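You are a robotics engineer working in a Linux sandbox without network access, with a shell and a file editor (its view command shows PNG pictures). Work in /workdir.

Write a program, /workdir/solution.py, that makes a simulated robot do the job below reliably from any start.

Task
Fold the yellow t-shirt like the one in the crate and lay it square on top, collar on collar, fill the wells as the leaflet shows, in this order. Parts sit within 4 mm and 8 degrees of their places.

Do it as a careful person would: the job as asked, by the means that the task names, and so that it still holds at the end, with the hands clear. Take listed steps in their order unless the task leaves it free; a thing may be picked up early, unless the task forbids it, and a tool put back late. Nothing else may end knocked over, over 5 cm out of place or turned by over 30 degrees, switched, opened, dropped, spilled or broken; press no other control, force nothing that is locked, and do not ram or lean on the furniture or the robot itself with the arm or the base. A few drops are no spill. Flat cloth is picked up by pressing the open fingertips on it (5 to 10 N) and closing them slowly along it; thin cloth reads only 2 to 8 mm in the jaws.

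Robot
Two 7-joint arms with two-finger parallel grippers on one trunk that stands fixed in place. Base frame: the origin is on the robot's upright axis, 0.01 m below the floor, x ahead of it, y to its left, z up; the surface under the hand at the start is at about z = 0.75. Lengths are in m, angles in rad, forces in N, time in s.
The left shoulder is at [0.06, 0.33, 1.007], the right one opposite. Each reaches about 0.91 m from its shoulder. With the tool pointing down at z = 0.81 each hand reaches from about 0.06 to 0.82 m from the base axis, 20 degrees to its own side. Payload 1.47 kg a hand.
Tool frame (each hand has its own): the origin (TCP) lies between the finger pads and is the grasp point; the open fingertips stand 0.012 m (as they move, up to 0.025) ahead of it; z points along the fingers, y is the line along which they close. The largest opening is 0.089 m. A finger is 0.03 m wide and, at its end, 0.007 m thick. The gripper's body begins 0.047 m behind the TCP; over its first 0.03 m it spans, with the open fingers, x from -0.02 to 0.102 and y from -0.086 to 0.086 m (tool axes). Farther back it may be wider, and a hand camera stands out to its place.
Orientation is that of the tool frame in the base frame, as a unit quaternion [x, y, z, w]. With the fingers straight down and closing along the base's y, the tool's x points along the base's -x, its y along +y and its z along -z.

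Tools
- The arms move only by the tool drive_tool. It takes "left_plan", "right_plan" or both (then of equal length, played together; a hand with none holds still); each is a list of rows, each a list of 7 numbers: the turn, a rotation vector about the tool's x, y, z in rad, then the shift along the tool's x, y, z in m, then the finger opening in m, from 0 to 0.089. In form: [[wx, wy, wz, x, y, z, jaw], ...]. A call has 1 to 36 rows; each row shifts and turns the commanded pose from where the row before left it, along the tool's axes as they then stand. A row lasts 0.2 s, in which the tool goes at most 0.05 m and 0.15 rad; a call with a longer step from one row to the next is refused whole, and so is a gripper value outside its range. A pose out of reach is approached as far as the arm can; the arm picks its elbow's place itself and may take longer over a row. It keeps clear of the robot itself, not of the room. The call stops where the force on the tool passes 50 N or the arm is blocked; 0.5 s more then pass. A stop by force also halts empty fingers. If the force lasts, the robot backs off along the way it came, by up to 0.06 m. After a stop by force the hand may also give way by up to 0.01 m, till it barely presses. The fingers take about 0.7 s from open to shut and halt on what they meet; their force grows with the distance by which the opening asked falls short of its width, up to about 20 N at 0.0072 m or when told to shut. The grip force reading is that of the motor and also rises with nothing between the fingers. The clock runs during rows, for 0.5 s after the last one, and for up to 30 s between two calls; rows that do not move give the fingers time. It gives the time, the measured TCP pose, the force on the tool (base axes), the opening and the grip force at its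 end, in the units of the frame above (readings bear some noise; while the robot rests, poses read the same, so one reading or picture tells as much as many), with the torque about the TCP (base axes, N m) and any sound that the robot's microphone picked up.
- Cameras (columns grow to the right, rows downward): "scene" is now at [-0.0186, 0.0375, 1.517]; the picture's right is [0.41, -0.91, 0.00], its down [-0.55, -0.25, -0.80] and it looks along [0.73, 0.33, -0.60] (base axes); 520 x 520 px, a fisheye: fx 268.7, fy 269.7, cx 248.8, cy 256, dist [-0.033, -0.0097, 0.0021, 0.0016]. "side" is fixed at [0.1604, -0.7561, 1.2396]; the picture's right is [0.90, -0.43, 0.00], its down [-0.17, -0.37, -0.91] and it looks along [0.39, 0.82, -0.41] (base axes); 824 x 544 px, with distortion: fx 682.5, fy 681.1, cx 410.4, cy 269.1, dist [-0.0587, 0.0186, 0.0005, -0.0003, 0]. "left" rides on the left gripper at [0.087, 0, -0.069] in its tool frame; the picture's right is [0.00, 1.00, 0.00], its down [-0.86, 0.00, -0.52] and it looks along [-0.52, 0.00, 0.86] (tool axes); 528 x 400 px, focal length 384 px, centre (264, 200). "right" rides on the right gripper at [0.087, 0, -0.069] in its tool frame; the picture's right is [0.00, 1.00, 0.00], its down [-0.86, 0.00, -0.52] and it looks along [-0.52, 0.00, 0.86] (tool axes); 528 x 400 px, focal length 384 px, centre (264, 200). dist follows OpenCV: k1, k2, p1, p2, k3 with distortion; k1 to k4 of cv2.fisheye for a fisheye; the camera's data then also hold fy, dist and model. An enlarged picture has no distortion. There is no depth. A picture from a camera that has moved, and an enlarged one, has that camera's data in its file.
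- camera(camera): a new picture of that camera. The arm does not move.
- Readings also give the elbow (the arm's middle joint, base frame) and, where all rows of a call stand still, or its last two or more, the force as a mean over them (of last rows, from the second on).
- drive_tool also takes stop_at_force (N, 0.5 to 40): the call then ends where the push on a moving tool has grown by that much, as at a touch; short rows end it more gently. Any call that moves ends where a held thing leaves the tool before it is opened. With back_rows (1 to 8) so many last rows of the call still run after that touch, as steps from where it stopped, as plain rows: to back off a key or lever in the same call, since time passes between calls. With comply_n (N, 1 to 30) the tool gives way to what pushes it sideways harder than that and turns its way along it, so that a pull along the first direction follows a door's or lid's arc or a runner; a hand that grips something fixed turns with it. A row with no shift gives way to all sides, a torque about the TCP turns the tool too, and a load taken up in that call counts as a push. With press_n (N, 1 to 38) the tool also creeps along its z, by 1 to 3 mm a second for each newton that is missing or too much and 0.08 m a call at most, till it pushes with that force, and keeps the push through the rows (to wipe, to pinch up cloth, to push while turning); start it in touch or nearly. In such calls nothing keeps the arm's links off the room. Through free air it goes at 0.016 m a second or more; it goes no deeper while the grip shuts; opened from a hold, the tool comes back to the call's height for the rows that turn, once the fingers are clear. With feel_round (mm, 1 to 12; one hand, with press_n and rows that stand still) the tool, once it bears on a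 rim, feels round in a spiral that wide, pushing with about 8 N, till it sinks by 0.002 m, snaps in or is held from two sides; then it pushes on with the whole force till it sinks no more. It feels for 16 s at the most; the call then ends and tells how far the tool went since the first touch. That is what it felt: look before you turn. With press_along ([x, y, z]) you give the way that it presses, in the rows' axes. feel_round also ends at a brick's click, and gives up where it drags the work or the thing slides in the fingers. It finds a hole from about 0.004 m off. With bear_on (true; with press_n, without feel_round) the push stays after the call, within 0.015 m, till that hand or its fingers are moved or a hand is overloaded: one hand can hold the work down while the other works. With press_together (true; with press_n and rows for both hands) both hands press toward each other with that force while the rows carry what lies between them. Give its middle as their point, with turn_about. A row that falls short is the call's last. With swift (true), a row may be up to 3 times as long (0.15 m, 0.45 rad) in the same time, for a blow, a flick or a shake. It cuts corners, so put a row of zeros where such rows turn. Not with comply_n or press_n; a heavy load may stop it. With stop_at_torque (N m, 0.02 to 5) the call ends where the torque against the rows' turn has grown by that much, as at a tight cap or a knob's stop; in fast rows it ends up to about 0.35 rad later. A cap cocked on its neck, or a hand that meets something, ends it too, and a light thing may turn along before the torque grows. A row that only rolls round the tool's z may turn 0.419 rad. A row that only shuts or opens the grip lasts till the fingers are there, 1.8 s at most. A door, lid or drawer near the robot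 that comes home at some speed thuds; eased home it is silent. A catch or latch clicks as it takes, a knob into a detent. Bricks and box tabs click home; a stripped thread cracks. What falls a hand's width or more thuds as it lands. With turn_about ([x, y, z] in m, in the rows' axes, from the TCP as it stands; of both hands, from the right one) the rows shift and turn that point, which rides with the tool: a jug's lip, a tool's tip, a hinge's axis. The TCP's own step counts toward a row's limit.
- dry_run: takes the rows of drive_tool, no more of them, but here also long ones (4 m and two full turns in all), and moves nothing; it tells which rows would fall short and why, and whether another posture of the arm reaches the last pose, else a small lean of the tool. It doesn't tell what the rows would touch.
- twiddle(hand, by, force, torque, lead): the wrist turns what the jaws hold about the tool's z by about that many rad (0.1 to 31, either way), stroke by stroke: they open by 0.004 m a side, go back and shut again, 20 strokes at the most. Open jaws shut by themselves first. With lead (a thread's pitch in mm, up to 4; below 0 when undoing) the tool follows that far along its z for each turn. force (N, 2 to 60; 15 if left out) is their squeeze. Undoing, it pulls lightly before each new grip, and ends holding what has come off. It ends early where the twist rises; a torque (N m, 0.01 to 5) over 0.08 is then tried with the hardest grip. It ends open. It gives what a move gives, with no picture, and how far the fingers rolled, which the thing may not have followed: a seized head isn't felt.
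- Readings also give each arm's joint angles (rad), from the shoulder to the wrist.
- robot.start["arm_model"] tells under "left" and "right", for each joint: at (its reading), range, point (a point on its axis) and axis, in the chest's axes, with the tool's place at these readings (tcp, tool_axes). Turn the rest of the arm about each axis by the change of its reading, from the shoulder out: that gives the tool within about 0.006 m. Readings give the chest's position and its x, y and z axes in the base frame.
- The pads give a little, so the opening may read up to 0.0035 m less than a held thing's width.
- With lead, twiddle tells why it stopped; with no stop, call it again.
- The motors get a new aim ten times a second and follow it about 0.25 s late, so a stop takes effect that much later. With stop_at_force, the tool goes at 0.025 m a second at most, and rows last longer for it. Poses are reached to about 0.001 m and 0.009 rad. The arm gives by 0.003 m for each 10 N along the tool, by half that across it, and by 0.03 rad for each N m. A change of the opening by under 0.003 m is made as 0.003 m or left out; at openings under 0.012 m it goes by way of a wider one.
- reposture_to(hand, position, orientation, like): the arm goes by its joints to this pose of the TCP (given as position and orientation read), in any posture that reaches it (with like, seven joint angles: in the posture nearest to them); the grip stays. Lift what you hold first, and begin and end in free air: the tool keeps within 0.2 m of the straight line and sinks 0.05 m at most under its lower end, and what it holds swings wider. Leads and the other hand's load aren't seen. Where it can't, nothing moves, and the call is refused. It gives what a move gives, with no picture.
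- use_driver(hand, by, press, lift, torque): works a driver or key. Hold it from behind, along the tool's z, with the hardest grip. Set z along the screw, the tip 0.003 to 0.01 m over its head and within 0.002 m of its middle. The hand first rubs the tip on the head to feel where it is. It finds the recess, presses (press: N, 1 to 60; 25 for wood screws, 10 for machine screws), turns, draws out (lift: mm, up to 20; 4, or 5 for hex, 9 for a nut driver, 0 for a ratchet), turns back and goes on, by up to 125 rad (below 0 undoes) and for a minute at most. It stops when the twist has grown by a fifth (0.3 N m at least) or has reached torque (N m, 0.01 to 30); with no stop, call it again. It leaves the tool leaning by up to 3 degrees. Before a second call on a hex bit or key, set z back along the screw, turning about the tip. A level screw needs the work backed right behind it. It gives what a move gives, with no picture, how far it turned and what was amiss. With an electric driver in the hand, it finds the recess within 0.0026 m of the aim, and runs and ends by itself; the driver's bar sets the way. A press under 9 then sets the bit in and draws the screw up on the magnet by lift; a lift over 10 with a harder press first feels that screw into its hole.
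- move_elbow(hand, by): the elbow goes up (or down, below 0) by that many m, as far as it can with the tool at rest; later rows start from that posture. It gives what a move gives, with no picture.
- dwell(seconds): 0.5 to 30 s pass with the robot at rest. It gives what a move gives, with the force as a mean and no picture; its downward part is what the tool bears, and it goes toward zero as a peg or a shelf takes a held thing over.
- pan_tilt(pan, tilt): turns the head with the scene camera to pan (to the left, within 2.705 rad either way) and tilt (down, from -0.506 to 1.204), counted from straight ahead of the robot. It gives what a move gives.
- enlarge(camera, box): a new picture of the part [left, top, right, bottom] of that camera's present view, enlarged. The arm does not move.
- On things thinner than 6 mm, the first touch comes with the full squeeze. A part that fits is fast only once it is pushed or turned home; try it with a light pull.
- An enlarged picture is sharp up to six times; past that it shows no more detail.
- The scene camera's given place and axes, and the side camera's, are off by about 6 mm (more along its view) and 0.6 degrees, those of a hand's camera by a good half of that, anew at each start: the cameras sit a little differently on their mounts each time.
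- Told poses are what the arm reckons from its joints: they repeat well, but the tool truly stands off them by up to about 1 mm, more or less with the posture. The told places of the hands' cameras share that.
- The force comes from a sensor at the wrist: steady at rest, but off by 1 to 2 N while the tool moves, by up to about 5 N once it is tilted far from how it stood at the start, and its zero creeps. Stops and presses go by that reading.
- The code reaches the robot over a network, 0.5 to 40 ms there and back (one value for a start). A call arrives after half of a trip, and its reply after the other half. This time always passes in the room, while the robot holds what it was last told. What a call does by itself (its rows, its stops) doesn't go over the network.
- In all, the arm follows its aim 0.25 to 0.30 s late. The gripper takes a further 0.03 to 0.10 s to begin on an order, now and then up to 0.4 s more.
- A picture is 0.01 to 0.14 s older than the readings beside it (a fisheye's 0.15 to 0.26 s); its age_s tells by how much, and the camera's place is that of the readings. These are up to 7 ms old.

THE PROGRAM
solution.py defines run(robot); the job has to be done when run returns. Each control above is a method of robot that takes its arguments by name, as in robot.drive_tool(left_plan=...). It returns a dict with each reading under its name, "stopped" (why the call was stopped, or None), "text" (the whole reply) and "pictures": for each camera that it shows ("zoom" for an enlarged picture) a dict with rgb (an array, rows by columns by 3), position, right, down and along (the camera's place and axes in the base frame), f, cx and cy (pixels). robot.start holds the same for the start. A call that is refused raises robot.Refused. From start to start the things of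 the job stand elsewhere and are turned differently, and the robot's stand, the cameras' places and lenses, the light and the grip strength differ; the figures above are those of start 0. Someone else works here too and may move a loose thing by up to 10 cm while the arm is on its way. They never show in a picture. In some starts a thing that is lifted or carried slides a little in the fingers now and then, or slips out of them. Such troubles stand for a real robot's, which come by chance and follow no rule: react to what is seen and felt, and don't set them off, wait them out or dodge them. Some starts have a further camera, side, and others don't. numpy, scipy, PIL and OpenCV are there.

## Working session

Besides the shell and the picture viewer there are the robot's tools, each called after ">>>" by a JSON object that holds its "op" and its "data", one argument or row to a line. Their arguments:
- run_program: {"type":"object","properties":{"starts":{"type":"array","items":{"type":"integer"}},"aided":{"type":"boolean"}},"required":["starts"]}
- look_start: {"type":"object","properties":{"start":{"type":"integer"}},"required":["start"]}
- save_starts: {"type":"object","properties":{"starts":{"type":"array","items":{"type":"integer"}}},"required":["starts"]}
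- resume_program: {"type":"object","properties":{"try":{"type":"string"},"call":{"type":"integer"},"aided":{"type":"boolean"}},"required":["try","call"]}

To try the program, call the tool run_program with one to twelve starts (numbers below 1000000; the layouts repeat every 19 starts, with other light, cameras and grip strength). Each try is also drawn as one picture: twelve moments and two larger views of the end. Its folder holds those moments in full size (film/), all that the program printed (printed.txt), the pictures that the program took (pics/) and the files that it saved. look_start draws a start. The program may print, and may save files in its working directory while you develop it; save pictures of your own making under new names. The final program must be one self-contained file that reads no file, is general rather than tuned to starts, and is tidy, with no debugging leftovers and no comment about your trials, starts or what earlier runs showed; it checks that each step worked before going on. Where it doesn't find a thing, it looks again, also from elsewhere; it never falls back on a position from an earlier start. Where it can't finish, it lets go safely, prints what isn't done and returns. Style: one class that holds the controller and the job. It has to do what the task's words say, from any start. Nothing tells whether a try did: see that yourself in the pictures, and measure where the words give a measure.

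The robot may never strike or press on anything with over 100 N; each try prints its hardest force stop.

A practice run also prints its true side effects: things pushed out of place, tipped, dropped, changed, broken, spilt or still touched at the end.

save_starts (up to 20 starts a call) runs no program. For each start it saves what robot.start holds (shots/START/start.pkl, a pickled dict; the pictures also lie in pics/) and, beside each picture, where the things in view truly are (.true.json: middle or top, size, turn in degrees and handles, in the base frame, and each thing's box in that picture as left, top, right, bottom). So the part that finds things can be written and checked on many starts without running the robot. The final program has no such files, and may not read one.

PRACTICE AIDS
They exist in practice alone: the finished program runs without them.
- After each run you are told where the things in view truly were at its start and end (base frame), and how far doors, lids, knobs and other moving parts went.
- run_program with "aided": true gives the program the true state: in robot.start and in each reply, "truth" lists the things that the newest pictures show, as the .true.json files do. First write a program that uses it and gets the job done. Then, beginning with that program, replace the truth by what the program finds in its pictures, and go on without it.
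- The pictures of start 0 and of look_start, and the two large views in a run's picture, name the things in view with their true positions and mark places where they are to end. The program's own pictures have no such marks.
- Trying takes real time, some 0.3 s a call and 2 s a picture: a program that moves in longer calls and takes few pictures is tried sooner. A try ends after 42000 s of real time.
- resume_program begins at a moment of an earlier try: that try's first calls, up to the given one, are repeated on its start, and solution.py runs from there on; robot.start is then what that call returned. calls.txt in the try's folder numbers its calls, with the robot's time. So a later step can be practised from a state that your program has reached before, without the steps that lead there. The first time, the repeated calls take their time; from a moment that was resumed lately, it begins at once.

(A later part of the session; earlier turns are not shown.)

>>> {"op": "run_program", "data": {
  "starts": [1066,1001,1002,1003,1007,1008,1012,1013],
  "aided": true
}}

```text
start 1066: the program ran to its end; ended at 985 s after 859 calls; force stops 0; side effects: none; picture: runs/036_start1066/film.png
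truly, at the start (base frame, m): yellow t-shirt middle [0.602, 0.454, 0.758], its own corners (two of the hem, then the upper outer ends) [[0.548, 0.428, 0.737], [0.572, 0.476, 0.733], [0.614, 0.421, 0.733], [0.592, 0.599, 0.739]], the middle of its top edge [0.64, 0.494, 0.733], 20% lying open; coffee tin middle [0.542, -0.254, 0.779], turned 74.0 degrees; honey jar middle [0.542, 0.045, 0.764], turned -117.0 degrees; nut tin middle [0.546, -0.369, 0.76], turned -167.0 degrees; soap carton middle [0.532, -0.102, 0.767], turned -70.0 degrees
truly, at the end (base frame, m): yellow t-shirt middle [0.602, 0.454, 0.758], its own corners (two of the hem, then the upper outer ends) [[0.548, 0.428, 0.737], [0.572, 0.476, 0.733], [0.614, 0.421, 0.733], [0.592, 0.599, 0.739]], the middle of its top edge [0.64, 0.494, 0.733], 20% lying open; coffee tin middle [0.688, -0.3, 0.783], turned 94.0 degrees; honey jar middle [0.542, 0.045, 0.764], turned -117.0 degrees; nut tin middle [0.546, -0.369, 0.76], turned -167.0 degrees; soap carton middle [0.532, -0.102, 0.767], turned -70.0 degrees; gift crate middle [0.757, -0.174, 0.75], turned -89.0 degrees; folded yellow t-shirt middle [0.753, -0.124, 0.75], turned -89.0 degrees
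RuntimeError('there is no way to grip the coffee tin')

start 1001: the program ran to its end; ended at 662 s after 492 calls; force stops 0; side effects: none; picture: runs/036_start1001/film.png
truly, at the start (base frame, m): yellow t-shirt middle [0.67, 0.317, 0.759], its own corners (two of the hem, then the upper outer ends) [[0.611, 0.313, 0.739], [0.65, 0.349, 0.735], [0.669, 0.282, 0.734], [0.715, 0.456, 0.74]], the middle of its top edge [0.72, 0.341, 0.735], 21% lying open; coffee tin middle [0.466, -0.247, 0.78], turned -179.0 degrees; honey jar middle [0.444, -0.131, 0.765], turned -75.0 degrees; nut tin middle [0.41, -0.386, 0.761], turned -109.0 degrees; soap carton middle [0.461, -0.025, 0.768], turned 100.0 degrees; folded yellow t-shirt middle [0.664, -0.228, 0.751], turned -96.0 degrees; gift crate middle [0.663, -0.278, 0.751], turned -95.0 degrees
truly, at the end (base frame, m): yellow t-shirt middle [0.67, 0.317, 0.759], its own corners (two of the hem, then the upper outer ends) [[0.611, 0.313, 0.739], [0.65, 0.349, 0.735], [0.669, 0.282, 0.734], [0.715, 0.456, 0.74]], the middle of its top edge [0.72, 0.341, 0.735], 21% lying open; coffee tin middle [0.434, -0.282, 0.759], turned -106.0 degrees; honey jar middle [0.444, -0.131, 0.765], turned -75.0 degrees; nut tin middle [0.399, -0.391, 0.761], turned -106.0 degrees; soap carton middle [0.461, -0.025, 0.768], turned 100.0 degrees; folded yellow t-shirt middle [0.664, -0.228, 0.751], turned -96.0 degrees; gift crate middle [0.663, -0.278, 0.751], turned -95.0 degrees
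RuntimeError('the coffee tin is not where it was')

start 1002: the program ran to its end; ended at 1150 s after 985 calls; force stops 0; side effects: none; picture: runs/036_start1002/film.png
truly, at the start (base frame, m): yellow t-shirt middle [0.624, 0.377, 0.771], its own corners (two of the hem, then the upper outer ends) [[0.581, 0.337, 0.75], [0.589, 0.39, 0.746], [0.645, 0.349, 0.745], [0.572, 0.514, 0.751]], the middle of its top edge [0.648, 0.427, 0.746], 20% lying open; coffee tin middle [0.472, -0.267, 0.792], turned 8.0 degrees; honey jar middle [0.559, 0.149, 0.777], turned 93.0 degrees; nut tin middle [0.564, -0.444, 0.772], turned 86.0 degrees; soap carton middle [0.476, -0.149, 0.779], turned 85.0 degrees; folded yellow t-shirt middle [0.709, -0.148, 0.763], turned -93.0 degrees; gift crate middle [0.71, -0.198, 0.762], turned -92.0 degrees
truly, at the end (base frame, m): yellow t-shirt middle [0.624, 0.377, 0.771], its own corners (two of the hem, then the upper outer ends) [[0.581, 0.337, 0.75], [0.589, 0.39, 0.746], [0.645, 0.349, 0.745], [0.572, 0.514, 0.751]], the middle of its top edge [0.648, 0.427, 0.746], 20% lying open; coffee tin middle [0.597, -0.324, 0.8], turned 20.0 degrees; honey jar middle [0.59, -0.05, 0.774], turned -4.0 degrees; nut tin middle [0.564, -0.444, 0.772], turned 86.0 degrees; soap carton middle [0.476, -0.149, 0.779], turned 85.0 degrees; folded yellow t-shirt middle [0.718, -0.153, 0.763], turned -94.0 degrees; gift crate middle [0.71, -0.198, 0.762], turned -92.0 degrees
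RuntimeError('there is no way to grip the honey jar')

start 1003: the program ran to its end; ended at 993 s after 858 calls; force stops 0; side effects: none; picture: runs/036_start1003/film.png
truly, at the start (base frame, m): yellow t-shirt middle [0.639, 0.482, 0.757], its own corners (two of the hem, then the upper outer ends) [[0.589, 0.449, 0.736], [0.607, 0.5, 0.732], [0.655, 0.451, 0.731], [0.612, 0.625, 0.737]], the middle of its top edge [0.672, 0.527, 0.732], 20% lying open; coffee tin middle [0.524, -0.252, 0.778], turned -132.0 degrees; honey jar middle [0.527, -0.062, 0.763], turned 51.0 degrees; nut tin middle [0.542, -0.396, 0.758], turned 108.0 degrees; soap carton middle [0.551, -0.134, 0.765], turned -106.0 degrees
truly, at the end (base frame, m): yellow t-shirt middle [0.639, 0.482, 0.757], its own corners (two of the hem, then the upper outer ends) [[0.589, 0.449, 0.736], [0.607, 0.5, 0.732], [0.655, 0.451, 0.731], [0.612, 0.625, 0.737]], the middle of its top edge [0.672, 0.527, 0.732], 20% lying open; coffee tin middle [0.708, -0.323, 0.782], turned -82.0 degrees; honey jar middle [0.527, -0.062, 0.763], turned 51.0 degrees; nut tin middle [0.542, -0.396, 0.758], turned 108.0 degrees; soap carton middle [0.551, -0.134, 0.765], turned -106.0 degrees; gift crate middle [0.75, -0.166, 0.748], turned -84.0 degrees; folded yellow t-shirt middle [0.741, -0.117, 0.749], turned -84.0 degrees; leaflet middle [1.034, -0.098, 0.863], turned -87.0 degrees
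RuntimeError('there is no way to grip the coffee tin')

start 1007: the program ran to its end; ended at 2525 s after 2045 calls; force stops 0; side effects: none; picture: runs/036_start1007/film.png
truly, at the start (base frame, m): yellow t-shirt middle [0.575, 0.616, 0.764], its own corners (two of the hem, then the upper outer ends) [[0.525, 0.582, 0.744], [0.542, 0.634, 0.74], [0.591, 0.585, 0.739], [0.545, 0.759, 0.745]], the middle of its top edge [0.607, 0.661, 0.74], 21% lying open; coffee tin middle [0.451, -0.128, 0.785], turned -78.0 degrees; honey jar middle [0.466, 0.19, 0.77], turned 127.0 degrees; nut tin middle [0.476, -0.235, 0.766], turned -69.0 degrees; soap carton middle [0.588, -0.361, 0.773], turned -87.0 degrees
truly, at the end (base frame, m): yellow t-shirt middle [0.575, 0.616, 0.764], its own corners (two of the hem, then the upper outer ends) [[0.525, 0.582, 0.744], [0.542, 0.634, 0.74], [0.591, 0.585, 0.739], [0.545, 0.759, 0.745]], the middle of its top edge [0.607, 0.661, 0.74], 21% lying open; coffee tin middle [0.581, -0.181, 0.793], turned -67.0 degrees; honey jar middle [0.654, -0.175, 0.778], turned 82.0 degrees; nut tin middle [0.725, -0.168, 0.774], turned 4.0 degrees; soap carton middle [0.798, -0.189, 0.799], turned -5.0 degrees; gift crate middle [0.676, -0.042, 0.756], turned -85.0 degrees; folded yellow t-shirt middle [0.669, 0.007, 0.756], turned -85.0 degrees
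RuntimeError('the soap carton is nowhere in sight')

start 1008: the program ran to its end; ended at 1262 s after 957 calls; force stops 0; side effects: none; picture: runs/036_start1008/film.png
truly, at the start (base frame, m): yellow t-shirt middle [0.558, 0.772, 0.761], its own corners (two of the hem, then the upper outer ends) [[0.511, 0.736, 0.74], [0.525, 0.788, 0.736], [0.576, 0.743, 0.735], [0.52, 0.913, 0.741]], the middle of its top edge [0.587, 0.82, 0.736], 20% lying open; coffee tin middle [0.46, 0.071, 0.782], turned -86.0 degrees; honey jar middle [0.518, 0.491, 0.767], turned -10.0 degrees; nut tin middle [0.436, -0.067, 0.762], turned 78.0 degrees; soap carton middle [0.466, 0.167, 0.769], turned -174.0 degrees; folded yellow t-shirt middle [0.653, 0.251, 0.753], turned -85.0 degrees; gift crate middle [0.66, 0.201, 0.752], turned -85.0 degrees
truly, at the end (base frame, m): yellow t-shirt middle [0.558, 0.772, 0.761], its own corners (two of the hem, then the upper outer ends) [[0.511, 0.736, 0.74], [0.525, 0.788, 0.736], [0.576, 0.743, 0.735], [0.52, 0.913, 0.741]], the middle of its top edge [0.587, 0.82, 0.736], 20% lying open; coffee tin middle [0.565, 0.062, 0.79], turned 5.0 degrees; honey jar middle [0.637, 0.068, 0.775], turned -158.0 degrees; nut tin middle [0.709, 0.075, 0.77], turned 19.0 degrees; soap carton middle [0.781, 0.082, 0.777], turned -175.0 degrees

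start 1012: the program ran to its end; ended at 1481 s after 1189 calls; force stops 0; side effects: none; picture: runs/036_start1012/film.png
truly, at the start (base frame, m): yellow t-shirt middle [0.538, 0.395, 0.765], its own corners (two of the hem, then the upper outer ends) [[0.483, 0.374, 0.744], [0.511, 0.419, 0.74], [0.547, 0.361, 0.74], [0.542, 0.541, 0.746]], the middle of its top edge [0.58, 0.431, 0.74], 21% lying open; coffee tin middle [0.506, -0.328, 0.786], turned 65.0 degrees; honey jar middle [0.484, -0.128, 0.771], turned -164.0 degrees; nut tin middle [0.595, -0.529, 0.767], turned 84.0 degrees; soap carton middle [0.477, -0.244, 0.774], turned -68.0 degrees; gift crate middle [0.713, -0.282, 0.757], turned -87.0 degrees; folded yellow t-shirt middle [0.708, -0.233, 0.757], turned -88.0 degrees
truly, at the end (base frame, m): yellow t-shirt middle [0.538, 0.395, 0.765], its own corners (two of the hem, then the upper outer ends) [[0.483, 0.374, 0.744], [0.511, 0.419, 0.74], [0.547, 0.361, 0.74], [0.542, 0.541, 0.746]], the middle of its top edge [0.58, 0.431, 0.74], 21% lying open; coffee tin middle [0.612, -0.418, 0.794], turned 48.0 degrees; honey jar middle [0.683, -0.414, 0.779], turned -24.0 degrees; nut tin middle [0.756, -0.411, 0.775], turned 0.0 degrees; soap carton middle [0.829, -0.406, 0.782], turned 3.0 degrees

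start 1013: the program ran to its end; ended at 1994 s after 1583 calls; force stops 0; side effects: none; picture: runs/036_start1013/film.png
truly, at the start (base frame, m): yellow t-shirt middle [0.652, 0.11, 0.757], its own corners (two of the hem, then the upper outer ends) [[0.595, 0.091, 0.736], [0.625, 0.136, 0.732], [0.66, 0.076, 0.731], [0.659, 0.256, 0.737]], the middle of its top edge [0.694, 0.146, 0.732], 20% lying open; coffee tin middle [0.493, -0.631, 0.778], turned -23.0 degrees; honey jar middle [0.612, -0.299, 0.763], turned -42.0 degrees; nut tin middle [0.5, -0.836, 0.758], turned 153.0 degrees; soap carton middle [0.511, -0.549, 0.765], turned -131.0 degrees
truly, at the end (base frame, m): yellow t-shirt middle [0.652, 0.11, 0.757], its own corners (two of the hem, then the upper outer ends) [[0.595, 0.091, 0.736], [0.625, 0.136, 0.732], [0.66, 0.076, 0.731], [0.659, 0.256, 0.737]], the middle of its top edge [0.694, 0.146, 0.732], 20% lying open; coffee tin middle [0.604, -0.719, 0.786], turned 110.0 degrees; honey jar middle [0.594, -0.515, 0.775], turned -50.0 degrees; nut tin middle [0.5, -0.836, 0.758], turned 153.0 degrees; soap carton middle [0.523, -0.551, 0.765], turned -113.0 degrees; folded yellow t-shirt middle [0.736, -0.542, 0.749], turned -93.0 degrees; gift crate middle [0.716, -0.592, 0.748], turned -92.0 degrees; leaflet middle [1.011, -0.537, 0.863], turned -97.0 degrees
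RuntimeError('the fingers do not get round the honey jar')
```

```bash
cd /workdir; for d in runs/036_*; do echo == ${d: -4} $(grep -c FALLEN $d/log.txt); grep -E "Trying|ERR|RECOVER|Error|^\['" $d/log.txt | grep -v "on purpose" | sed -E 's/(RECOVER [0-9.]+ [a-z]).*/\1/; s/^\[[0-9]+\] //' | cut -c1-110 | tr -s ' ' | tr '\n' ';'; echo; done
```

```text
== 1001 0
Trying again: the coffee tin is not where it was;Trying again: the coffee tin is not where it was;Trying again: the coffee tin is not where it was;Trying again: the coffee tin is not where it was;Trying again: the coffee tin is not where it was;Trying again: the coffee tin is not where it was;Trying again: the coffee tin is not where it was;Trying again: the coffee tin is not where it was; raise RuntimeError('the %s is not where it was' % name);RuntimeError: the coffee tin is not where it was;
== 1002 9
ERR coffee tin [-0.0007 -0.0001 -0.0004] 90;RECOVER 0.949 r;ERR honey jar [ 0.0007 -0.0003 -0.0009] 90;RECOVER 4.9515 l;Trying again: there is no way to grip the honey jar;ERR honey jar [ 0.0004 -0.0003 -0.0008] 90;RECOVER 5.0636 l;Trying again: there is no way to grip the honey jar;ERR honey jar [ 0.0006 -0.0005 -0.0017] 90;RECOVER 5.2116 r;Trying again: there is no way to grip the honey jar;ERR honey jar [ 0.0006 -0.0003 -0.0008] 90;RECOVER 5.0282 r;Trying again: there is no way to grip the honey jar;ERR honey jar [ 0.0005 -0.0006 -0.0008] 90;RECOVER 5.0221 l;Trying again: there is no way to grip the honey jar;ERR honey jar [ 0.0002 -0.0008 -0.0007] 90;RECOVER 5.175 l;Trying again: there is no way to grip the honey jar;ERR honey jar [ 0.0006 -0.0003 -0.0006] 90;RECOVER 5.1395 r;Trying again: there is no way to grip the honey jar;ERR honey jar [ 0.0007 -0.0009 -0.0007] 90;RECOVER 5.0096 r; raise RuntimeError('there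 is no way to grip the ' + name);RuntimeError: there is no way to grip the honey jar;
== 1003 9
ERR coffee tin [0. 0.0006 0.0004] 90;RECOVER 9.6545 r;Trying again: there is no way to grip the coffee tin;ERR coffee tin [-0.0002 0.0008 0. ] 90;RECOVER 9.6268 r;Trying again: there is no way to grip the coffee tin;ERR coffee tin [-0.0001 0.0002 0.0004] 90;RECOVER 9.4159 r;Trying again: there is no way to grip the coffee tin;ERR coffee tin [-0.0001 0.0004 -0.0001] 90;RECOVER 10.5048 r;Trying again: there is no way to grip the coffee tin;ERR coffee tin [ 0.0001 0.0005 -0.0004] 90;RECOVER 9.9357 r;Trying again: there is no way to grip the coffee tin;ERR coffee tin [ 0.0002 0.0003 -0.0002] 90;RECOVER 9.999 r;Trying again: there is no way to grip the coffee tin;ERR coffee tin [-0.0005 0.0007 0.0005] 90;RECOVER 10.0575 r;Trying again: there is no way to grip the coffee tin;ERR coffee tin [-0. 0.0008 0.0001] 90;RECOVER 9.9671 r;Trying again: there is no way to grip the coffee tin;ERR coffee tin [-0.0001 0.0003 0.0004] 90;RECOVER 9.6595 r; raise RuntimeError('there is no way to grip the ' + name);RuntimeError: there is no way to grip the coffee tin;
== 1007 62
ERR coffee tin [0.0006 0.0009 0. ] 90;RECOVER 1.1159 r;Trying again: stopped in row 5 (right hand): the held thing left the tool; the commanded pose is now the measu;Trying again: the soap carton is nowhere in sight;Trying again: the fingers do not get round the nut tin;ERR nut tin [-0.0003 0.0007 -0.0001] 90;RECOVER 0.6496 r;Trying again: the soap carton is nowhere in sight;Trying again: the soap carton is nowhere in sight;Trying again: the soap carton is nowhere in sight; raise RuntimeError('the %s is nowhere in sight' % name);RuntimeError: the soap carton is nowhere in sight;
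== 1008 13
ERR coffee tin [0.0004 0.0014 0.0005] 78;RECOVER 0.6144 r;ERR honey jar [-0.0004 0.0008 0. ] 90;RECOVER 0.8922 l;ERR nut tin [0. 0.0024 0.001 ] 56;RECOVER 0.9143 l;ERR soap carton [0. 0.0005 0.0017] 90;RECOVER 0.639 l;Trying again: stopped in row 8 (left hand): the held thing left the tool; the commanded pose is now the measur;['shirt', 'coffee tin', 'honey jar', 'nut tin', 'soap carton'];
== 1012 13
ERR coffee tin [ 0.0005 -0.0007 -0.0011] 90;RECOVER 1.5574 r;ERR honey jar [-0.0004 0.0003 -0. ] 90;RECOVER 1.4562 l;ERR nut tin [0.0003 0.0005 0.0002] 40;RECOVER 0.769 r;Trying again: the fingers do not get round the nut tin;ERR nut tin [-0.0001 0.0004 0. ] 40;RECOVER 0.7545 r;Trying again: the fingers do not get round the nut tin;ERR nut tin [-0.0002 0.0004 0.0012] 40;RECOVER 0.6974 r;Trying again: stopped in row 5 (right hand): the held thing left the tool; the commanded pose is now the measu;Trying again: stopped in row 5 (right hand): the held thing left the tool; the commanded pose is now the measu;ERR soap carton [-0.0009 -0. 0.0003] 90;RECOVER 0.6611 r;['shirt', 'coffee tin', 'honey jar', 'nut tin', 'soap carton'];
== 1013 52
ERR coffee tin [-0.002 -0.0014 0.0006] 90;RECOVER 0.6677 r;Trying again: the right arm falls short;ERR coffee tin [-0.0007 -0.0005 -0.001 ] 90;RECOVER 2.225 r;Trying again: the fingers do not get round the coffee tin;ERR coffee tin [-0.0004 -0.0004 -0.0007] 90;RECOVER 2.0666 r;Trying again: the honey jar is not in the fingers;Trying again: the honey jar is nowhere in sight;Trying again: the honey jar is nowhere in sight;Trying again: the honey jar is nowhere in sight;ERR honey jar [ 0.0001 -0.0018 0.0005] 34;RECOVER 2.0302 r;Trying again: the fingers do not get round the honey jar;ERR honey jar [-0.0014 -0.0018 0.0002] 45;RECOVER 2.6663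 r; raise RuntimeError('the fingers do not get round the ' + name);RuntimeError: the fingers do not get round the honey jar;
== 1066 9
ERR coffee tin [ 0.0003 -0.0001 0.0001] 90;RECOVER 7.4835 r;Trying again: there is no way to grip the coffee tin;ERR coffee tin [-0.0001 -0. -0.0004] 90;RECOVER 7.5776 r;Trying again: there is no way to grip the coffee tin;ERR coffee tin [ 0.0002 -0.0002 0.0001] 90;RECOVER 7.9686 r;Trying again: there is no way to grip the coffee tin;ERR coffee tin [ 0.0001 -0.0004 0.0002] 90;RECOVER 7.6649 r;Trying again: there is no way to grip the coffee tin;ERR coffee tin [-0.0004 0.0002 -0.0003] 90;RECOVER 7.9767 r;Trying again: there is no way to grip the coffee tin;ERR coffee tin [ 0.0002 -0.0003 0.0001] 90;RECOVER 7.6343 r;Trying again: there is no way to grip the coffee tin;ERR coffee tin [-0.0001 0.0003 -0. ] 90;RECOVER 7.9812 r;Trying again: there is no way to grip the coffee tin;ERR coffee tin [-0.0001 -0.0002 -0.0006] 90;RECOVER 7.8187 r;Trying again: there is no way to grip the coffee tin;ERR coffee tin [ 0.0001 -0.0002 -0.001 ] 90;RECOVER 7.9929 r; raise RuntimeError('there is no way to grip the ' + name);RuntimeError: there is no way to grip the coffee tin;
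```

```bash
cd /workdir && ls && wc -l src/*.py && cat mk.sh && cat dev/hooks.py dev/d3.py dev/tail.py
```

```text
dev
mk.sh
pics
runs
shots
solution.py
src
start0
tmp
   40 src/00_head.py
   75 src/05_util.py
   24 src/06_shapes.py
  283 src/10_motion.py
   93 src/20_see.py
   45 src/22_cal.py
  123 src/24_fit.py
  275 src/30_parts.py
  129 src/40_clothsee.py
  262 src/45_cloth.py
  104 src/60_job.py
 1453 total
cd /workdir; cat src/[0-9]*.py > dev/sol.py; cat dev/sol.py "$@" > solution.py; python3 -c "import solution"

import os, pickle, time, traceback, sys
START = int(os.getcwd().split('start')[-1].split('_')[0]) if 'start' in os.getcwd() else -1
class Dev(Packer):
    V = {}; count = 0; t0 = time.time()
    def snap(self, name):
        r = self.robot.camera(camera='scene'); self.count += 1
        cv2.imwrite('c%02d_%s.png' % (self.count, name), r['pictures']['scene']['rgb'][..., ::-1])
        self.tell(name, r)
        if name == 'mid': self.dump(name)
    def tell(self, name, r):
        for t in r.get('truth') or []:
            if t['name'] == 'yellow t-shirt':
                self.keys = self.local(t['own_corners'] + [t['neck']])
                self.note('TRUE', name, '%.0fmin' % ((time.time() - self.t0) / 60), np.round(1000 * self.keys).astype(int).tolist(), t['lies_open'], 'top', t['top_z'] - self.origin[2])
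                if name == 'end': self.note('BOXTRUE', np.round(1000 * inward(self.pile(), self.local(t['corners'] + [t['neck']])[:, :2])).astype(int).tolist())
    def dump(self, name):
        pickle.dump({k: v for k, v in self.__dict__.items() if k not in ('robot', 'bench', 'last')}, open('o%02d_%s.pkl' % (self.count, name), 'wb'))
    def restore(self, f):
        self.__dict__.update(pickle.load(open('/workdir/runs/' + f, 'rb')))
        self.model = self.model or pickle.load(open('/workdir/shots/0/start.pkl', 'rb'))['arm_model']
    def end(self, name='end'):
        self.count += 1; self.tell(name, self.robot.camera(camera=self.shots[0]['hand'])); self.dump(name)
    def observe(self, *a, **k):
        P = super().observe(*a, **k); self.end('obs')
        return P
    def trouble(self):
        print('   AT', [(f.name, f.lineno) for f in traceback.extract_tb(sys.exc_info()[2])]); self.snap('trouble')
    def work(self):
        try: super().work()
        except Exception: print('   AT', [(f.name, f.lineno) for f in traceback.extract_tb(sys.exc_info()[2])]); self.snap('trouble'); raise

def run(robot):
    b = Dev(robot); k = START % 12
    b.V = dict(hemfirst=k % 2, depth=[0.012, 0.017, 0.022][k % 3], cuff=[(-0.315, -0.012), (-0.305, -0.022)][k // 6], inset=[0.028, 0.035][k // 2 % 2], jaw=[0.05, 0.07][k // 2 % 2], rounds=4, tries=1); b.note(b.V)
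    b.run()
_run = run
def run(robot):
    import sys, traceback
    out = sys.stdout
    sys.stdout = open('log.txt', 'w')
    try:
        _run(robot)
    except Exception:
        traceback.print_exc(file=sys.stdout); print(repr(sys.exc_info()[1]), file=out)
    finally:
        sys.stdout.close(); sys.stdout = out
```

```bash
cd /workdir && cat src/00_head.py src/05_util.py src/06_shapes.py
```

```text
"""Pack a gift crate: fold a t-shirt onto the one in the crate, then stand four parts in their wells."""
from collections import namedtuple
from itertools import cycle, islice, product

import cv2
import numpy as np
from scipy.ndimage import binary_fill_holes, maximum_filter1d
from scipy.optimize import least_squares, minimize
from scipy.spatial.transform import Rotation

HANDS = ('left', 'right')
SIDE = dict(left=1, right=-1)
OUTWARD = dict(left=np.pi / 2, right=-np.pi / 2)     # headings of the tools with their cameras apart
UP = np.array([0.0, 0.0, 1.0])
WIDE = 0.089                                # largest opening of the jaws
LENS = np.array([0.087, 0.0, -0.069])       # hand camera in the tool frame
LENS_TILT = 0.543                           # lean of the tool at which its camera looks straight down
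WRIST = 0.247                               # from the wrist to the TCP
WRIST_REACH = 0.632                         # usable distance from shoulder to wrist

CRATE = (0.0, 0.0, 0.311, 0.371)            # shapes in the crate's frame: x away from the robot, y to the left
CRATE_INSIDE = (0.0, 0.0, 0.295, 0.355)
RIM, STRIP, FLOOR = 0.036, 0.027, 0.008     # heights of the crate's rim, the top of its wells and its floor
PILE, PILE_TOP = (-0.003, 0.05, 0.244, 0.215), 0.029
HEM = 0.470                                 # depth on the bench at which the spread shirt has its hem
CELL = 0.002                                # grid on which cloth is mapped

# In the leaflet's order: footprint, outline of the top, height, the well, and bands of colour by shares of the height.
Part = namedtuple('Part', 'size top height well bands')
PARTS = {
    'coffee tin': Part((0.052,), (0.052,), 0.095, (-0.1085, -0.1306, 0.054), dict(red=(0.03, 0.85))),
    'honey jar': Part((0.044,), (0.0385,), 0.065, (-0.036, -0.1306, 0.046), dict(amber=(0.05, 0.22), white=(0.33, 0.62))),
    'nut tin': Part((0.056,), (0.056,), 0.056, (0.0362, -0.1306, 0.058), dict(blue=(0.04, 0.8))),
    'soap carton': Part((0.05, 0.028), (0.05, 0.028), 0.07, (0.1093, -0.1306, 0.052, 0.03), dict(white=(0.05, 0.95)))}
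LEAVES = dict(green=(0.68, 0.82))           # the band of their labels' leaves, which tells top from bottom

# The left half of the shirt's outline when it lies flat, from the middle of its hem, with the collar toward the robot.
SHIRT = np.array([(0, 0), (0, 0.175), (-0.283, 0.17), (-0.27, 0.207), (-0.36, 0.265), (-0.472, 0.053), (-0.458, 0)])




def unit(v):
    v = np.asarray(v, float)
    return v / max(np.linalg.norm(v), 1e-9)


def norm(v):
    return np.linalg.norm(v, axis=-1)


def heading(v):
    return float(np.arctan2(v[1], v[0]))


def ray(angle):
    return np.stack([np.cos(angle), np.sin(angle)], -1)


def wrap(angle, period=2 * np.pi):
    return (angle + period / 2) % period - period / 2


def at(xy, z):
    """Points of the plane, set at height z."""
    xy = np.asarray(xy, float)
    return np.concatenate([xy, np.broadcast_to(np.asarray(z, float)[..., None], xy.shape[:-1] + (1,))], -1)


def outward(frame, points):
    """Points given in a plane frame (x, y, turn), in the frame around it."""
    c, s = ray(frame[2])
    return np.asarray(points, float) @ np.array([[c, s], [-s, c]]) + frame[:2]


def inward(frame, points):
    c, s = ray(frame[2])
    return (np.asarray(points, float) - frame[:2]) @ np.array([[c, -s], [s, c]])


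def tilt(lean, toward):
    """The turn that swings something pointing down toward the given heading."""
    return Rotation.from_rotvec(lean * np.array([np.sin(toward), -np.cos(toward), 0.0]))


def tool(yaw, lean=0.0):
    """Fingers down with the camera side toward yaw, then swung that way by lean."""
    return tilt(lean, yaw) * Rotation.from_euler('xz', [np.pi, yaw])


def grid(low, high, cell):
    """Points of a rectangle of the plane, as an array of x by y by 2."""
    return np.stack(np.meshgrid(*[np.arange(a, b, cell) for a, b in zip(low, high)], indexing='ij'), -1)


def disc(radius):
    return cv2.getStructuringElement(cv2.MORPH_ELLIPSE, (2 * radius + 1,) * 2)


def blobs(mask):
    """The connected pieces of a mask, largest first."""
    count, labels, stats, _ = cv2.connectedComponentsWithStats(mask.astype(np.uint8))
    return [labels == i for i in sorted(range(1, count), key=lambda i: -stats[i, cv2.CC_STAT_AREA])[:12]]


def colours(rgb):
    """Masks of the colours that matter here. In the sun, yellow is clipped in red and green;
    white is what is paler than its surroundings."""
    r, g, b = np.moveaxis(rgb.astype(np.float32) + 4, -1, 0)
    return dict(yellow=((b < 0.68 * g) & (g > 0.72 * r) & (g < 1.06 * r) & (g > 35)) | ((g > 250) & (b < 0.85 * g)),
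                red=(r > 1.45 * g) & (r > 1.45 * b) & (g < 1.3 * b) & (r > 35),
                amber=(b < 0.58 * g) & (g < 0.76 * r) & (r > 50),
                green=(g > 1.06 * r) & (g > 1.2 * b) & (g > 35),
                blue=(b > 1.3 * r) & (b > 1.1 * g) & (b > 25),
                white=(b > 0.76 * r) & (b < 1.3 * r) & (b > np.minimum(1.15 * cv2.blur(b, (151, 151)), 240)))
def outline(*shapes):
    """Points and normals' headings along circles (x, y, diameter) and rectangles (x, y, length, width)."""
    points, normals = [], []
    for x, y, *size in shapes:
        if len(size) == 1:
            angles = np.linspace(0, 2 * np.pi, 48, endpoint=False)
            points.append([x, y] + size[0] / 2 * ray(angles))
        else:
            angles = np.repeat(np.arange(4) * np.pi / 2, 12)
            along = np.tile(np.linspace(-0.88, 0.88, 12), 4)[:, None] * ray(angles + np.pi / 2)
            points.append([x, y] + (ray(angles) + along) * size / 2)
        normals.append(angles)
    return np.concatenate(points), np.concatenate(normals)


def beyond(frame, size, points):
    """How far points lie outside a circle or rectangle of this size; below 0 inside it."""
    points = inward(frame, points)
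    if len(size) == 1:
        return norm(points) - size[0] / 2
    out = abs(points) - np.divide(size, 2)
    return norm(np.maximum(out, 0)) + np.minimum(out.max(-1), 0)
```

```bash
cd /workdir && cat src/10_motion.py
```

```text
class Packer:
    """Controller and job. Once the bench is found, x runs from its front edge to the back,
    y from the crate's left wall to the left and z from its top upward."""

    def __init__(self, robot):
        self.robot = robot
        self.last = robot.start
        self.model = robot.start.get('arm_model')
        self.origin = np.array([0.0, 0.0, 0.745])
        self.axes = Rotation.identity()
        self.jaw = {h: WIDE for h in HANDS}
        self.holding = set()
        self.parked = set(HANDS)
        self.mount = {h: np.zeros(6) for h in HANDS}
        self.greys = {h: [] for h in HANDS}
        self.crate = None
        self.berths = []
        self.line = self.fold_line = None
        self.bench = grid([-0.02, -0.3], [0.6, 0.82], CELL)
        self.shots = []
        self.cloth = None
        self.parts = {}
        self.done = []

    # ------------------------------------------------------------------ moving

    def note(self, *words):
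        print('[%.0f]' % self.last['time'], *[np.round(w, 4) if isinstance(w, (np.ndarray, float, np.floating)) else w for w in words], flush=True)

    def local(self, point):
        return self.axes.inv().apply(np.asarray(point, float) - self.origin)

    def pose(self, h):
        return self.local(self.last[h + '_position']), self.axes.inv() * Rotation.from_quat(self.last[h + '_orientation'])

    def width(self, h):
        return self.last[h + '_grip_width']

    def load(self, h):
        return self.last[h + '_wrist_force'][2]

    def shoulder(self, h):
        return self.local([0.06, 0.33 if h == 'left' else -0.33, 1.007])

    def bearing(self, h, point):
        return heading(np.asarray(point)[:2] - self.shoulder(h)[:2])

    def distance(self, h, point):
        return float(norm(np.asarray(point)[:2] - self.shoulder(h)[:2]))

    def stretch(self, h, p, R):
        """How far the wrist is from the shoulder with the tool at this pose."""
        z = R.apply(UP)
        v = p - WRIST * z - self.shoulder(h)
        return float(np.hypot(v @ z, norm(v - (v @ z) * z) - 0.076))

    @staticmethod
    def tip(jaw):
        """How far the fingertips stand ahead of the TCP at this opening."""
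        return np.sqrt(0.055 ** 2 - (jaw / 2 - 0.009) ** 2) - 0.030

    def fingertips(self, h):
        p, R = self.pose(h)
        return p + R.apply(UP * self.tip(self.jaw[h]))

    def tips_at(self, xy, z, R, jaw):
        """The way point that has the fingertips over xy, their lowest corner at height z."""
        low = abs(R.apply([0.015, 0, 0])[2]) + abs(R.apply([0, jaw / 2 + 0.004, 0])[2])
        return at(xy, z + low) - R.apply(UP * self.tip(jaw)), R, jaw

    def over(self, h, xy, z, yaw, jaw=0.0, lean=0.0, cant=0.0):
        """Like tips_at, with the tool leaning from or toward the shoulder as much as the reach asks for."""
        yaw = np.clip(yaw, self.bearing(h, xy) - 2.8, self.bearing(h, xy) + 2.8)
        for lean in np.arange(lean - 4 * max(0.0, 0.27 - self.distance(h, xy)), 1.7, 0.03):
            way = self.tips_at(xy, z, tilt(lean, self.bearing(h, xy)) * tool(yaw, cant), jaw)
            if self.stretch(h, *way[:2]) < WRIST_REACH - 0.006 or lean > 1.0 + 2.5 * z:
                break
        return way

    def yaw(self, h):
        """Heading of the tool's camera side, counted so that it lies within the wrist's turn."""
        p, R = self.pose(h)
        return self.yaw_of(h, p, R)

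    def yaw_of(self, h, p, R):
        q = R.as_quat()
        return self.bearing(h, p) + wrap(2 * np.arctan2(q[1], q[0]) - self.bearing(h, p))

    def rows(self, ways, step, turn):
        """Rows of drive_tool that lead through way points (position, orientation, opening)."""
        now = {h: (*self.pose(h), self.jaw[h]) for h in ways}
        rows = {h: [] for h in ways}
        for goals in zip(*ways.values()):
            goals = dict(zip(ways, goals))
            spin = {h: (now[h][1].inv() * goals[h][1]).as_rotvec() for h in ways}
            n = int(max(max(norm(goals[h][0] - now[h][0]) / step, norm(spin[h]) / turn) for h in ways)) + 1
            for h in ways:
                (p, R, jaw), (q, _, opening) = now[h], goals[h]
                for i in range(n):
                    shift = (R * Rotation.from_rotvec(spin[h] * i / n)).inv().apply((q - p) / n)
                    gap = np.clip(jaw + (opening - jaw) * (i + 1) / n, 0, WIDE)
                    rows[h].append([float(x) for x in (*spin[h] / n, *shift, gap)])
            now = goals
        return rows

    def move(self, ways, step=0.048, rest=0, slack=0.02, **options):
        """Drive through way points, {hand: [way, ...]}. Tells whether a stop that was asked for ended it.
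        Raises RuntimeError where something held is lost, or the arm is stopped otherwise or falls short."""
        swift = step > 0.05
        if swift:
            options['swift'] = True
        rows = self.rows(ways, step, 0.4 if swift else 0.148)
        for h in ways:
            rows[h] += [[0.0] * 6 + rows[h][-1][6:]] * rest
        for first in range(0, len(rows[h]), 36):
            plans = {h + '_plan': rows[h][first:first + 36] for h in ways}
            self.last = self.robot.drive_tool(**plans, **options)
            self.jaw.update({h: plans[h + '_plan'][-1][6] for h in ways})
            why = self.last['stopped']
            if not why:
                continue
            if 'left the tool' in why and not self.holding & set(ways):
                return self.move({h: w[-1:] for h, w in ways.items()}, step, rest, slack, **options)
            if 'asked' in why:
                return True
            raise RuntimeError(why)
        if not all(self.arrived(h, ways[h][-1]) for h in ways):
            self.last = self.robot.dwell(seconds=0.5)
        for h in ways:
            if norm(self.pose(h)[0] - ways[h][-1][0]) > slack:
                self.note('SHORT', h, ways[h][-1][0], self.pose(h)[0], self.last[h + '_joint angles'])
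                raise RuntimeError('the %s arm falls short' % h)
        return False

    def go(self, h, *ways, **options):
        return self.move({h: list(ways)}, **options)

    def shifted(self, h, by, jaw=None):
        p, R = self.pose(h)
        return p + by, R, self.jaw[h] if jaw is None else jaw

    def arrived(self, h, way, within=0.004):
        p, R = self.pose(h)
        return norm(p - way[0]) < within and (R.inv() * way[1]).magnitude() < 0.06

    def posture(self, h, way):
        """Joint angles that reach a way point with the elbow up and the forearm hardly rolled."""
        arm = self.model[h]
        goal = self.axes.apply(way[0]) + self.origin - self.last['chest position']

        def misses(angles):
            p, R = np.array(arm['tcp']), Rotation.from_matrix(np.transpose(arm['tool_axes']))
            for point, axis, by in reversed(list(zip(arm['point'], arm['axis'], angles - arm['at']))):
                turn = Rotation.from_rotvec(by * unit(axis))
                p, R = point + turn.apply(p - point), turn * R
            return [*p - goal, *0.3 * ((self.axes * way[1]).inv() * R).as_rotvec(), 0.01 * angles[2], 0.006 * angles[4]]

        swing, roll = heading(goal - arm['point'][0]), self.bearing(h, way[0]) - self.yaw_of(h, *way[:2])
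        guess = [-SIDE[h] * swing, 0.2, 0, 1.6, 0, 0.8, -SIDE[h] * np.clip(roll, -3, 3)]
        return least_squares(misses, guess, bounds=np.transpose(arm['range']), max_nfev=15).x

    def swing(self, h, way):
        """Go toward a way point by the joints wherever a straight move would twist the arm out of its posture."""
        now, like = self.last[h + '_joint angles'], self.posture(h, way)
        if (min(abs(now[1]), abs(like[1])) > 0.25 and now[1] * like[1] > 0
                and max(abs(now[k] - like[k]) for k in (2, 4)) < 0.9 and abs(now[6] - like[6]) < 4):
            return
        try:
            self.last = self.robot.reposture_to(hand=h, position=(self.axes.apply(way[0]) + self.origin).tolist(),
                                                orientation=(self.axes * way[1]).as_quat().tolist(), like=like.tolist())
        except self.robot.Refused as e:
            self.note('REFUSED', h, e, now, like)
            return
        if self.last['stopped']:
            raise RuntimeError(self.last['stopped'])

    def travel(self, goals, clear=0.17, slack=0.008):
        """Take hands through free air to {hand: way}: up to a clear height, across, and down.
        A hand that has nothing to do is first put aside."""
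        for h in set(HANDS) - set(goals) - self.parked - self.holding:
            self.park(h)
        self.parked -= set(goals)
        self.glide(goals, clear)
        if slack < np.inf and not all(self.arrived(h, goal) for h, goal in goals.items()):
            self.move({h: [goal] for h, goal in goals.items()}, rest=1, slack=slack)

    def glide(self, goals, clear=0.17):
        low = {h: [self.shifted(h, UP * (clear - self.pose(h)[0][2]))] for h in goals if self.pose(h)[0][2] < clear - 0.01}
        if low:
            self.move(low, 0.1, slack=0.05)
        ways = {}
        for h, (q, S, jaw) in goals.items():
            top = at(q[:2], max(q[2], clear))
            self.swing(h, (at(q[:2], max(q[2], 0.18)), S))
            p, R = self.pose(h)
            a, b = self.yaw(h), self.yaw_of(h, q, S)
            leans = [(X * tool(y).inv()).as_rotvec() for X, y in ((R, a), (S, b))]
            middle = Rotation.from_rotvec(np.mean(leans, 0)) * tool((a + b) / 2)
            ways[h] = [((p + top) / 2, middle, jaw), (top, S, jaw), (q, S, jaw)]
        self.move(ways, 0.13, slack=np.inf)

    def rest_pose(self, h):
        out = SIDE[h] * 0.5 - self.axes.as_rotvec()[2]
        return at(self.shoulder(h)[:2] + 0.36 * ray(out), 0.33), tool(out, 0.2), WIDE

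    def park(self, *hands):
        self.glide({h: self.rest_pose(h) for h in hands})
        self.parked |= set(hands)

    # ------------------------------------------------------------------ pictures

    def picture(self, h):
        """A picture of a hand's camera, with what is needed to project into it."""
        shot = self.robot.camera(camera=h)['pictures'][h]
        return self.balanced(dict(hand=h, rgb=shot['rgb'], f=shot['f'], position=np.array(shot['position']),
                                  centre=np.array([shot['cx'], shot['cy']]) - 0.5,
                                  axes=np.array([shot['right'], shot['down'], shot['along']]).T))

    def balanced(self, shot):
        """Take the camera's colour cast out of a picture, going by how it has shown the open grey fingers."""
        greys = self.greys[shot['hand']]
        if self.jaw[shot['hand']] == WIDE:
            patch = grid([0.45, 0.32], [0.5, 0.44], 0.005).reshape(-1, 2)
            columns, rows = (np.concatenate([patch, patch * [-1, 1]]) * shot['f'] + shot['centre']).astype(int).T
            grey = shot['rgb'][rows, columns].mean(0) + 1
            greys.append(grey / grey[1])
        gain, level = [1.05, 1.0, 0.96] / np.median(greys, 0), shot['rgb'] / 255
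        level *= gain + np.maximum(1 - gain, 0) * level ** 6
        return dict(shot, rgb=np.clip(255 * level + 0.5, 0, 255).astype(np.uint8))

    def camera(self, shot):
        """Place and axes of a picture's camera, corrected for how it sits on its mount."""
        mount = self.mount[shot['hand']]
        axes = self.axes.inv().as_matrix() @ shot['axes'] @ Rotation.from_rotvec(mount[3:]).as_matrix()
        return self.local(shot['position'] + shot['axes'] @ mount[:3]), axes

    def project(self, shot, points):
        eye, axes = self.camera(shot)
        v = (points - eye) @ axes
        return (shot['f'] * v[..., :2] / np.maximum(v[..., 2:], 1e-3) + shot['centre']).astype(np.float32)

    def sight(self, shot, pixels):
        """The camera's place and the directions in which it sees these pixels."""
        eye, axes = self.camera(shot)
        v = at((pixels - shot['centre']) / shot['f'], 1.0) @ axes.T
        return eye, v / norm(v)[..., None]

    @staticmethod
    def unhidden(shot):
        """1 where the open fingers do not cover the picture."""
        seen = np.ones(shot['rgb'].shape[:2], np.float32)
        finger = np.array([[1.2, 0.8], [1.2, 0.6], [0.60, 0.10], [0.38, 0.10], [0.30, 0.34], [0.36, 0.8]])
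        for side in (1, -1):
            cv2.fillPoly(seen, [(finger * [side, 1] * shot['f'] + shot['centre']).astype(np.int32)], 0)
        return seen

    def sample(self, shot, image, points):
        """What an image made from this picture holds at a 2-D array of points."""
        return cv2.remap(image, self.project(shot, points), None, cv2.INTER_LINEAR)

    def view_pose(self, h, point, distance, yaw, slant, around):
        """The pose that looks at a point from as near to this slant as the arm allows."""
        for slant in sorted(np.arange(-0.3, 1.2, 0.02), key=lambda s: abs(s - slant)):
            swing = tilt(slant, self.bearing(h, point)) * tilt(around, self.bearing(h, point) + np.pi / 2)
            R = swing * tool(yaw, LENS_TILT)
            p = point + swing.apply(UP * distance) - R.apply(LENS)
            ahead = (p - R.apply(UP * WRIST) - self.shoulder(h))[:2] @ ray(self.bearing(h, point))
            if ahead > 0.16 and self.stretch(h, p, R) < WRIST_REACH - 0.015:
                break
        return p, R, WIDE

    def look(self, h, xy, distance, turn=0.0, slant=0.0, z=0.0, around=0.0):
        """Take a picture of a place, the camera's side turned by so much from straight away from the shoulder.
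        The view slants away from the shoulder, and by around to the left."""
        way = self.view_pose(h, at(xy, z), distance, self.bearing(h, xy) + turn, slant, around)
        self.travel({h: way}, slack=np.inf)
        self.go(h, self.shifted(h, 0))
        return self.picture(h)

    def nearer(self, xy):
        return min(HANDS, key=lambda h: self.distance(h, xy))
```

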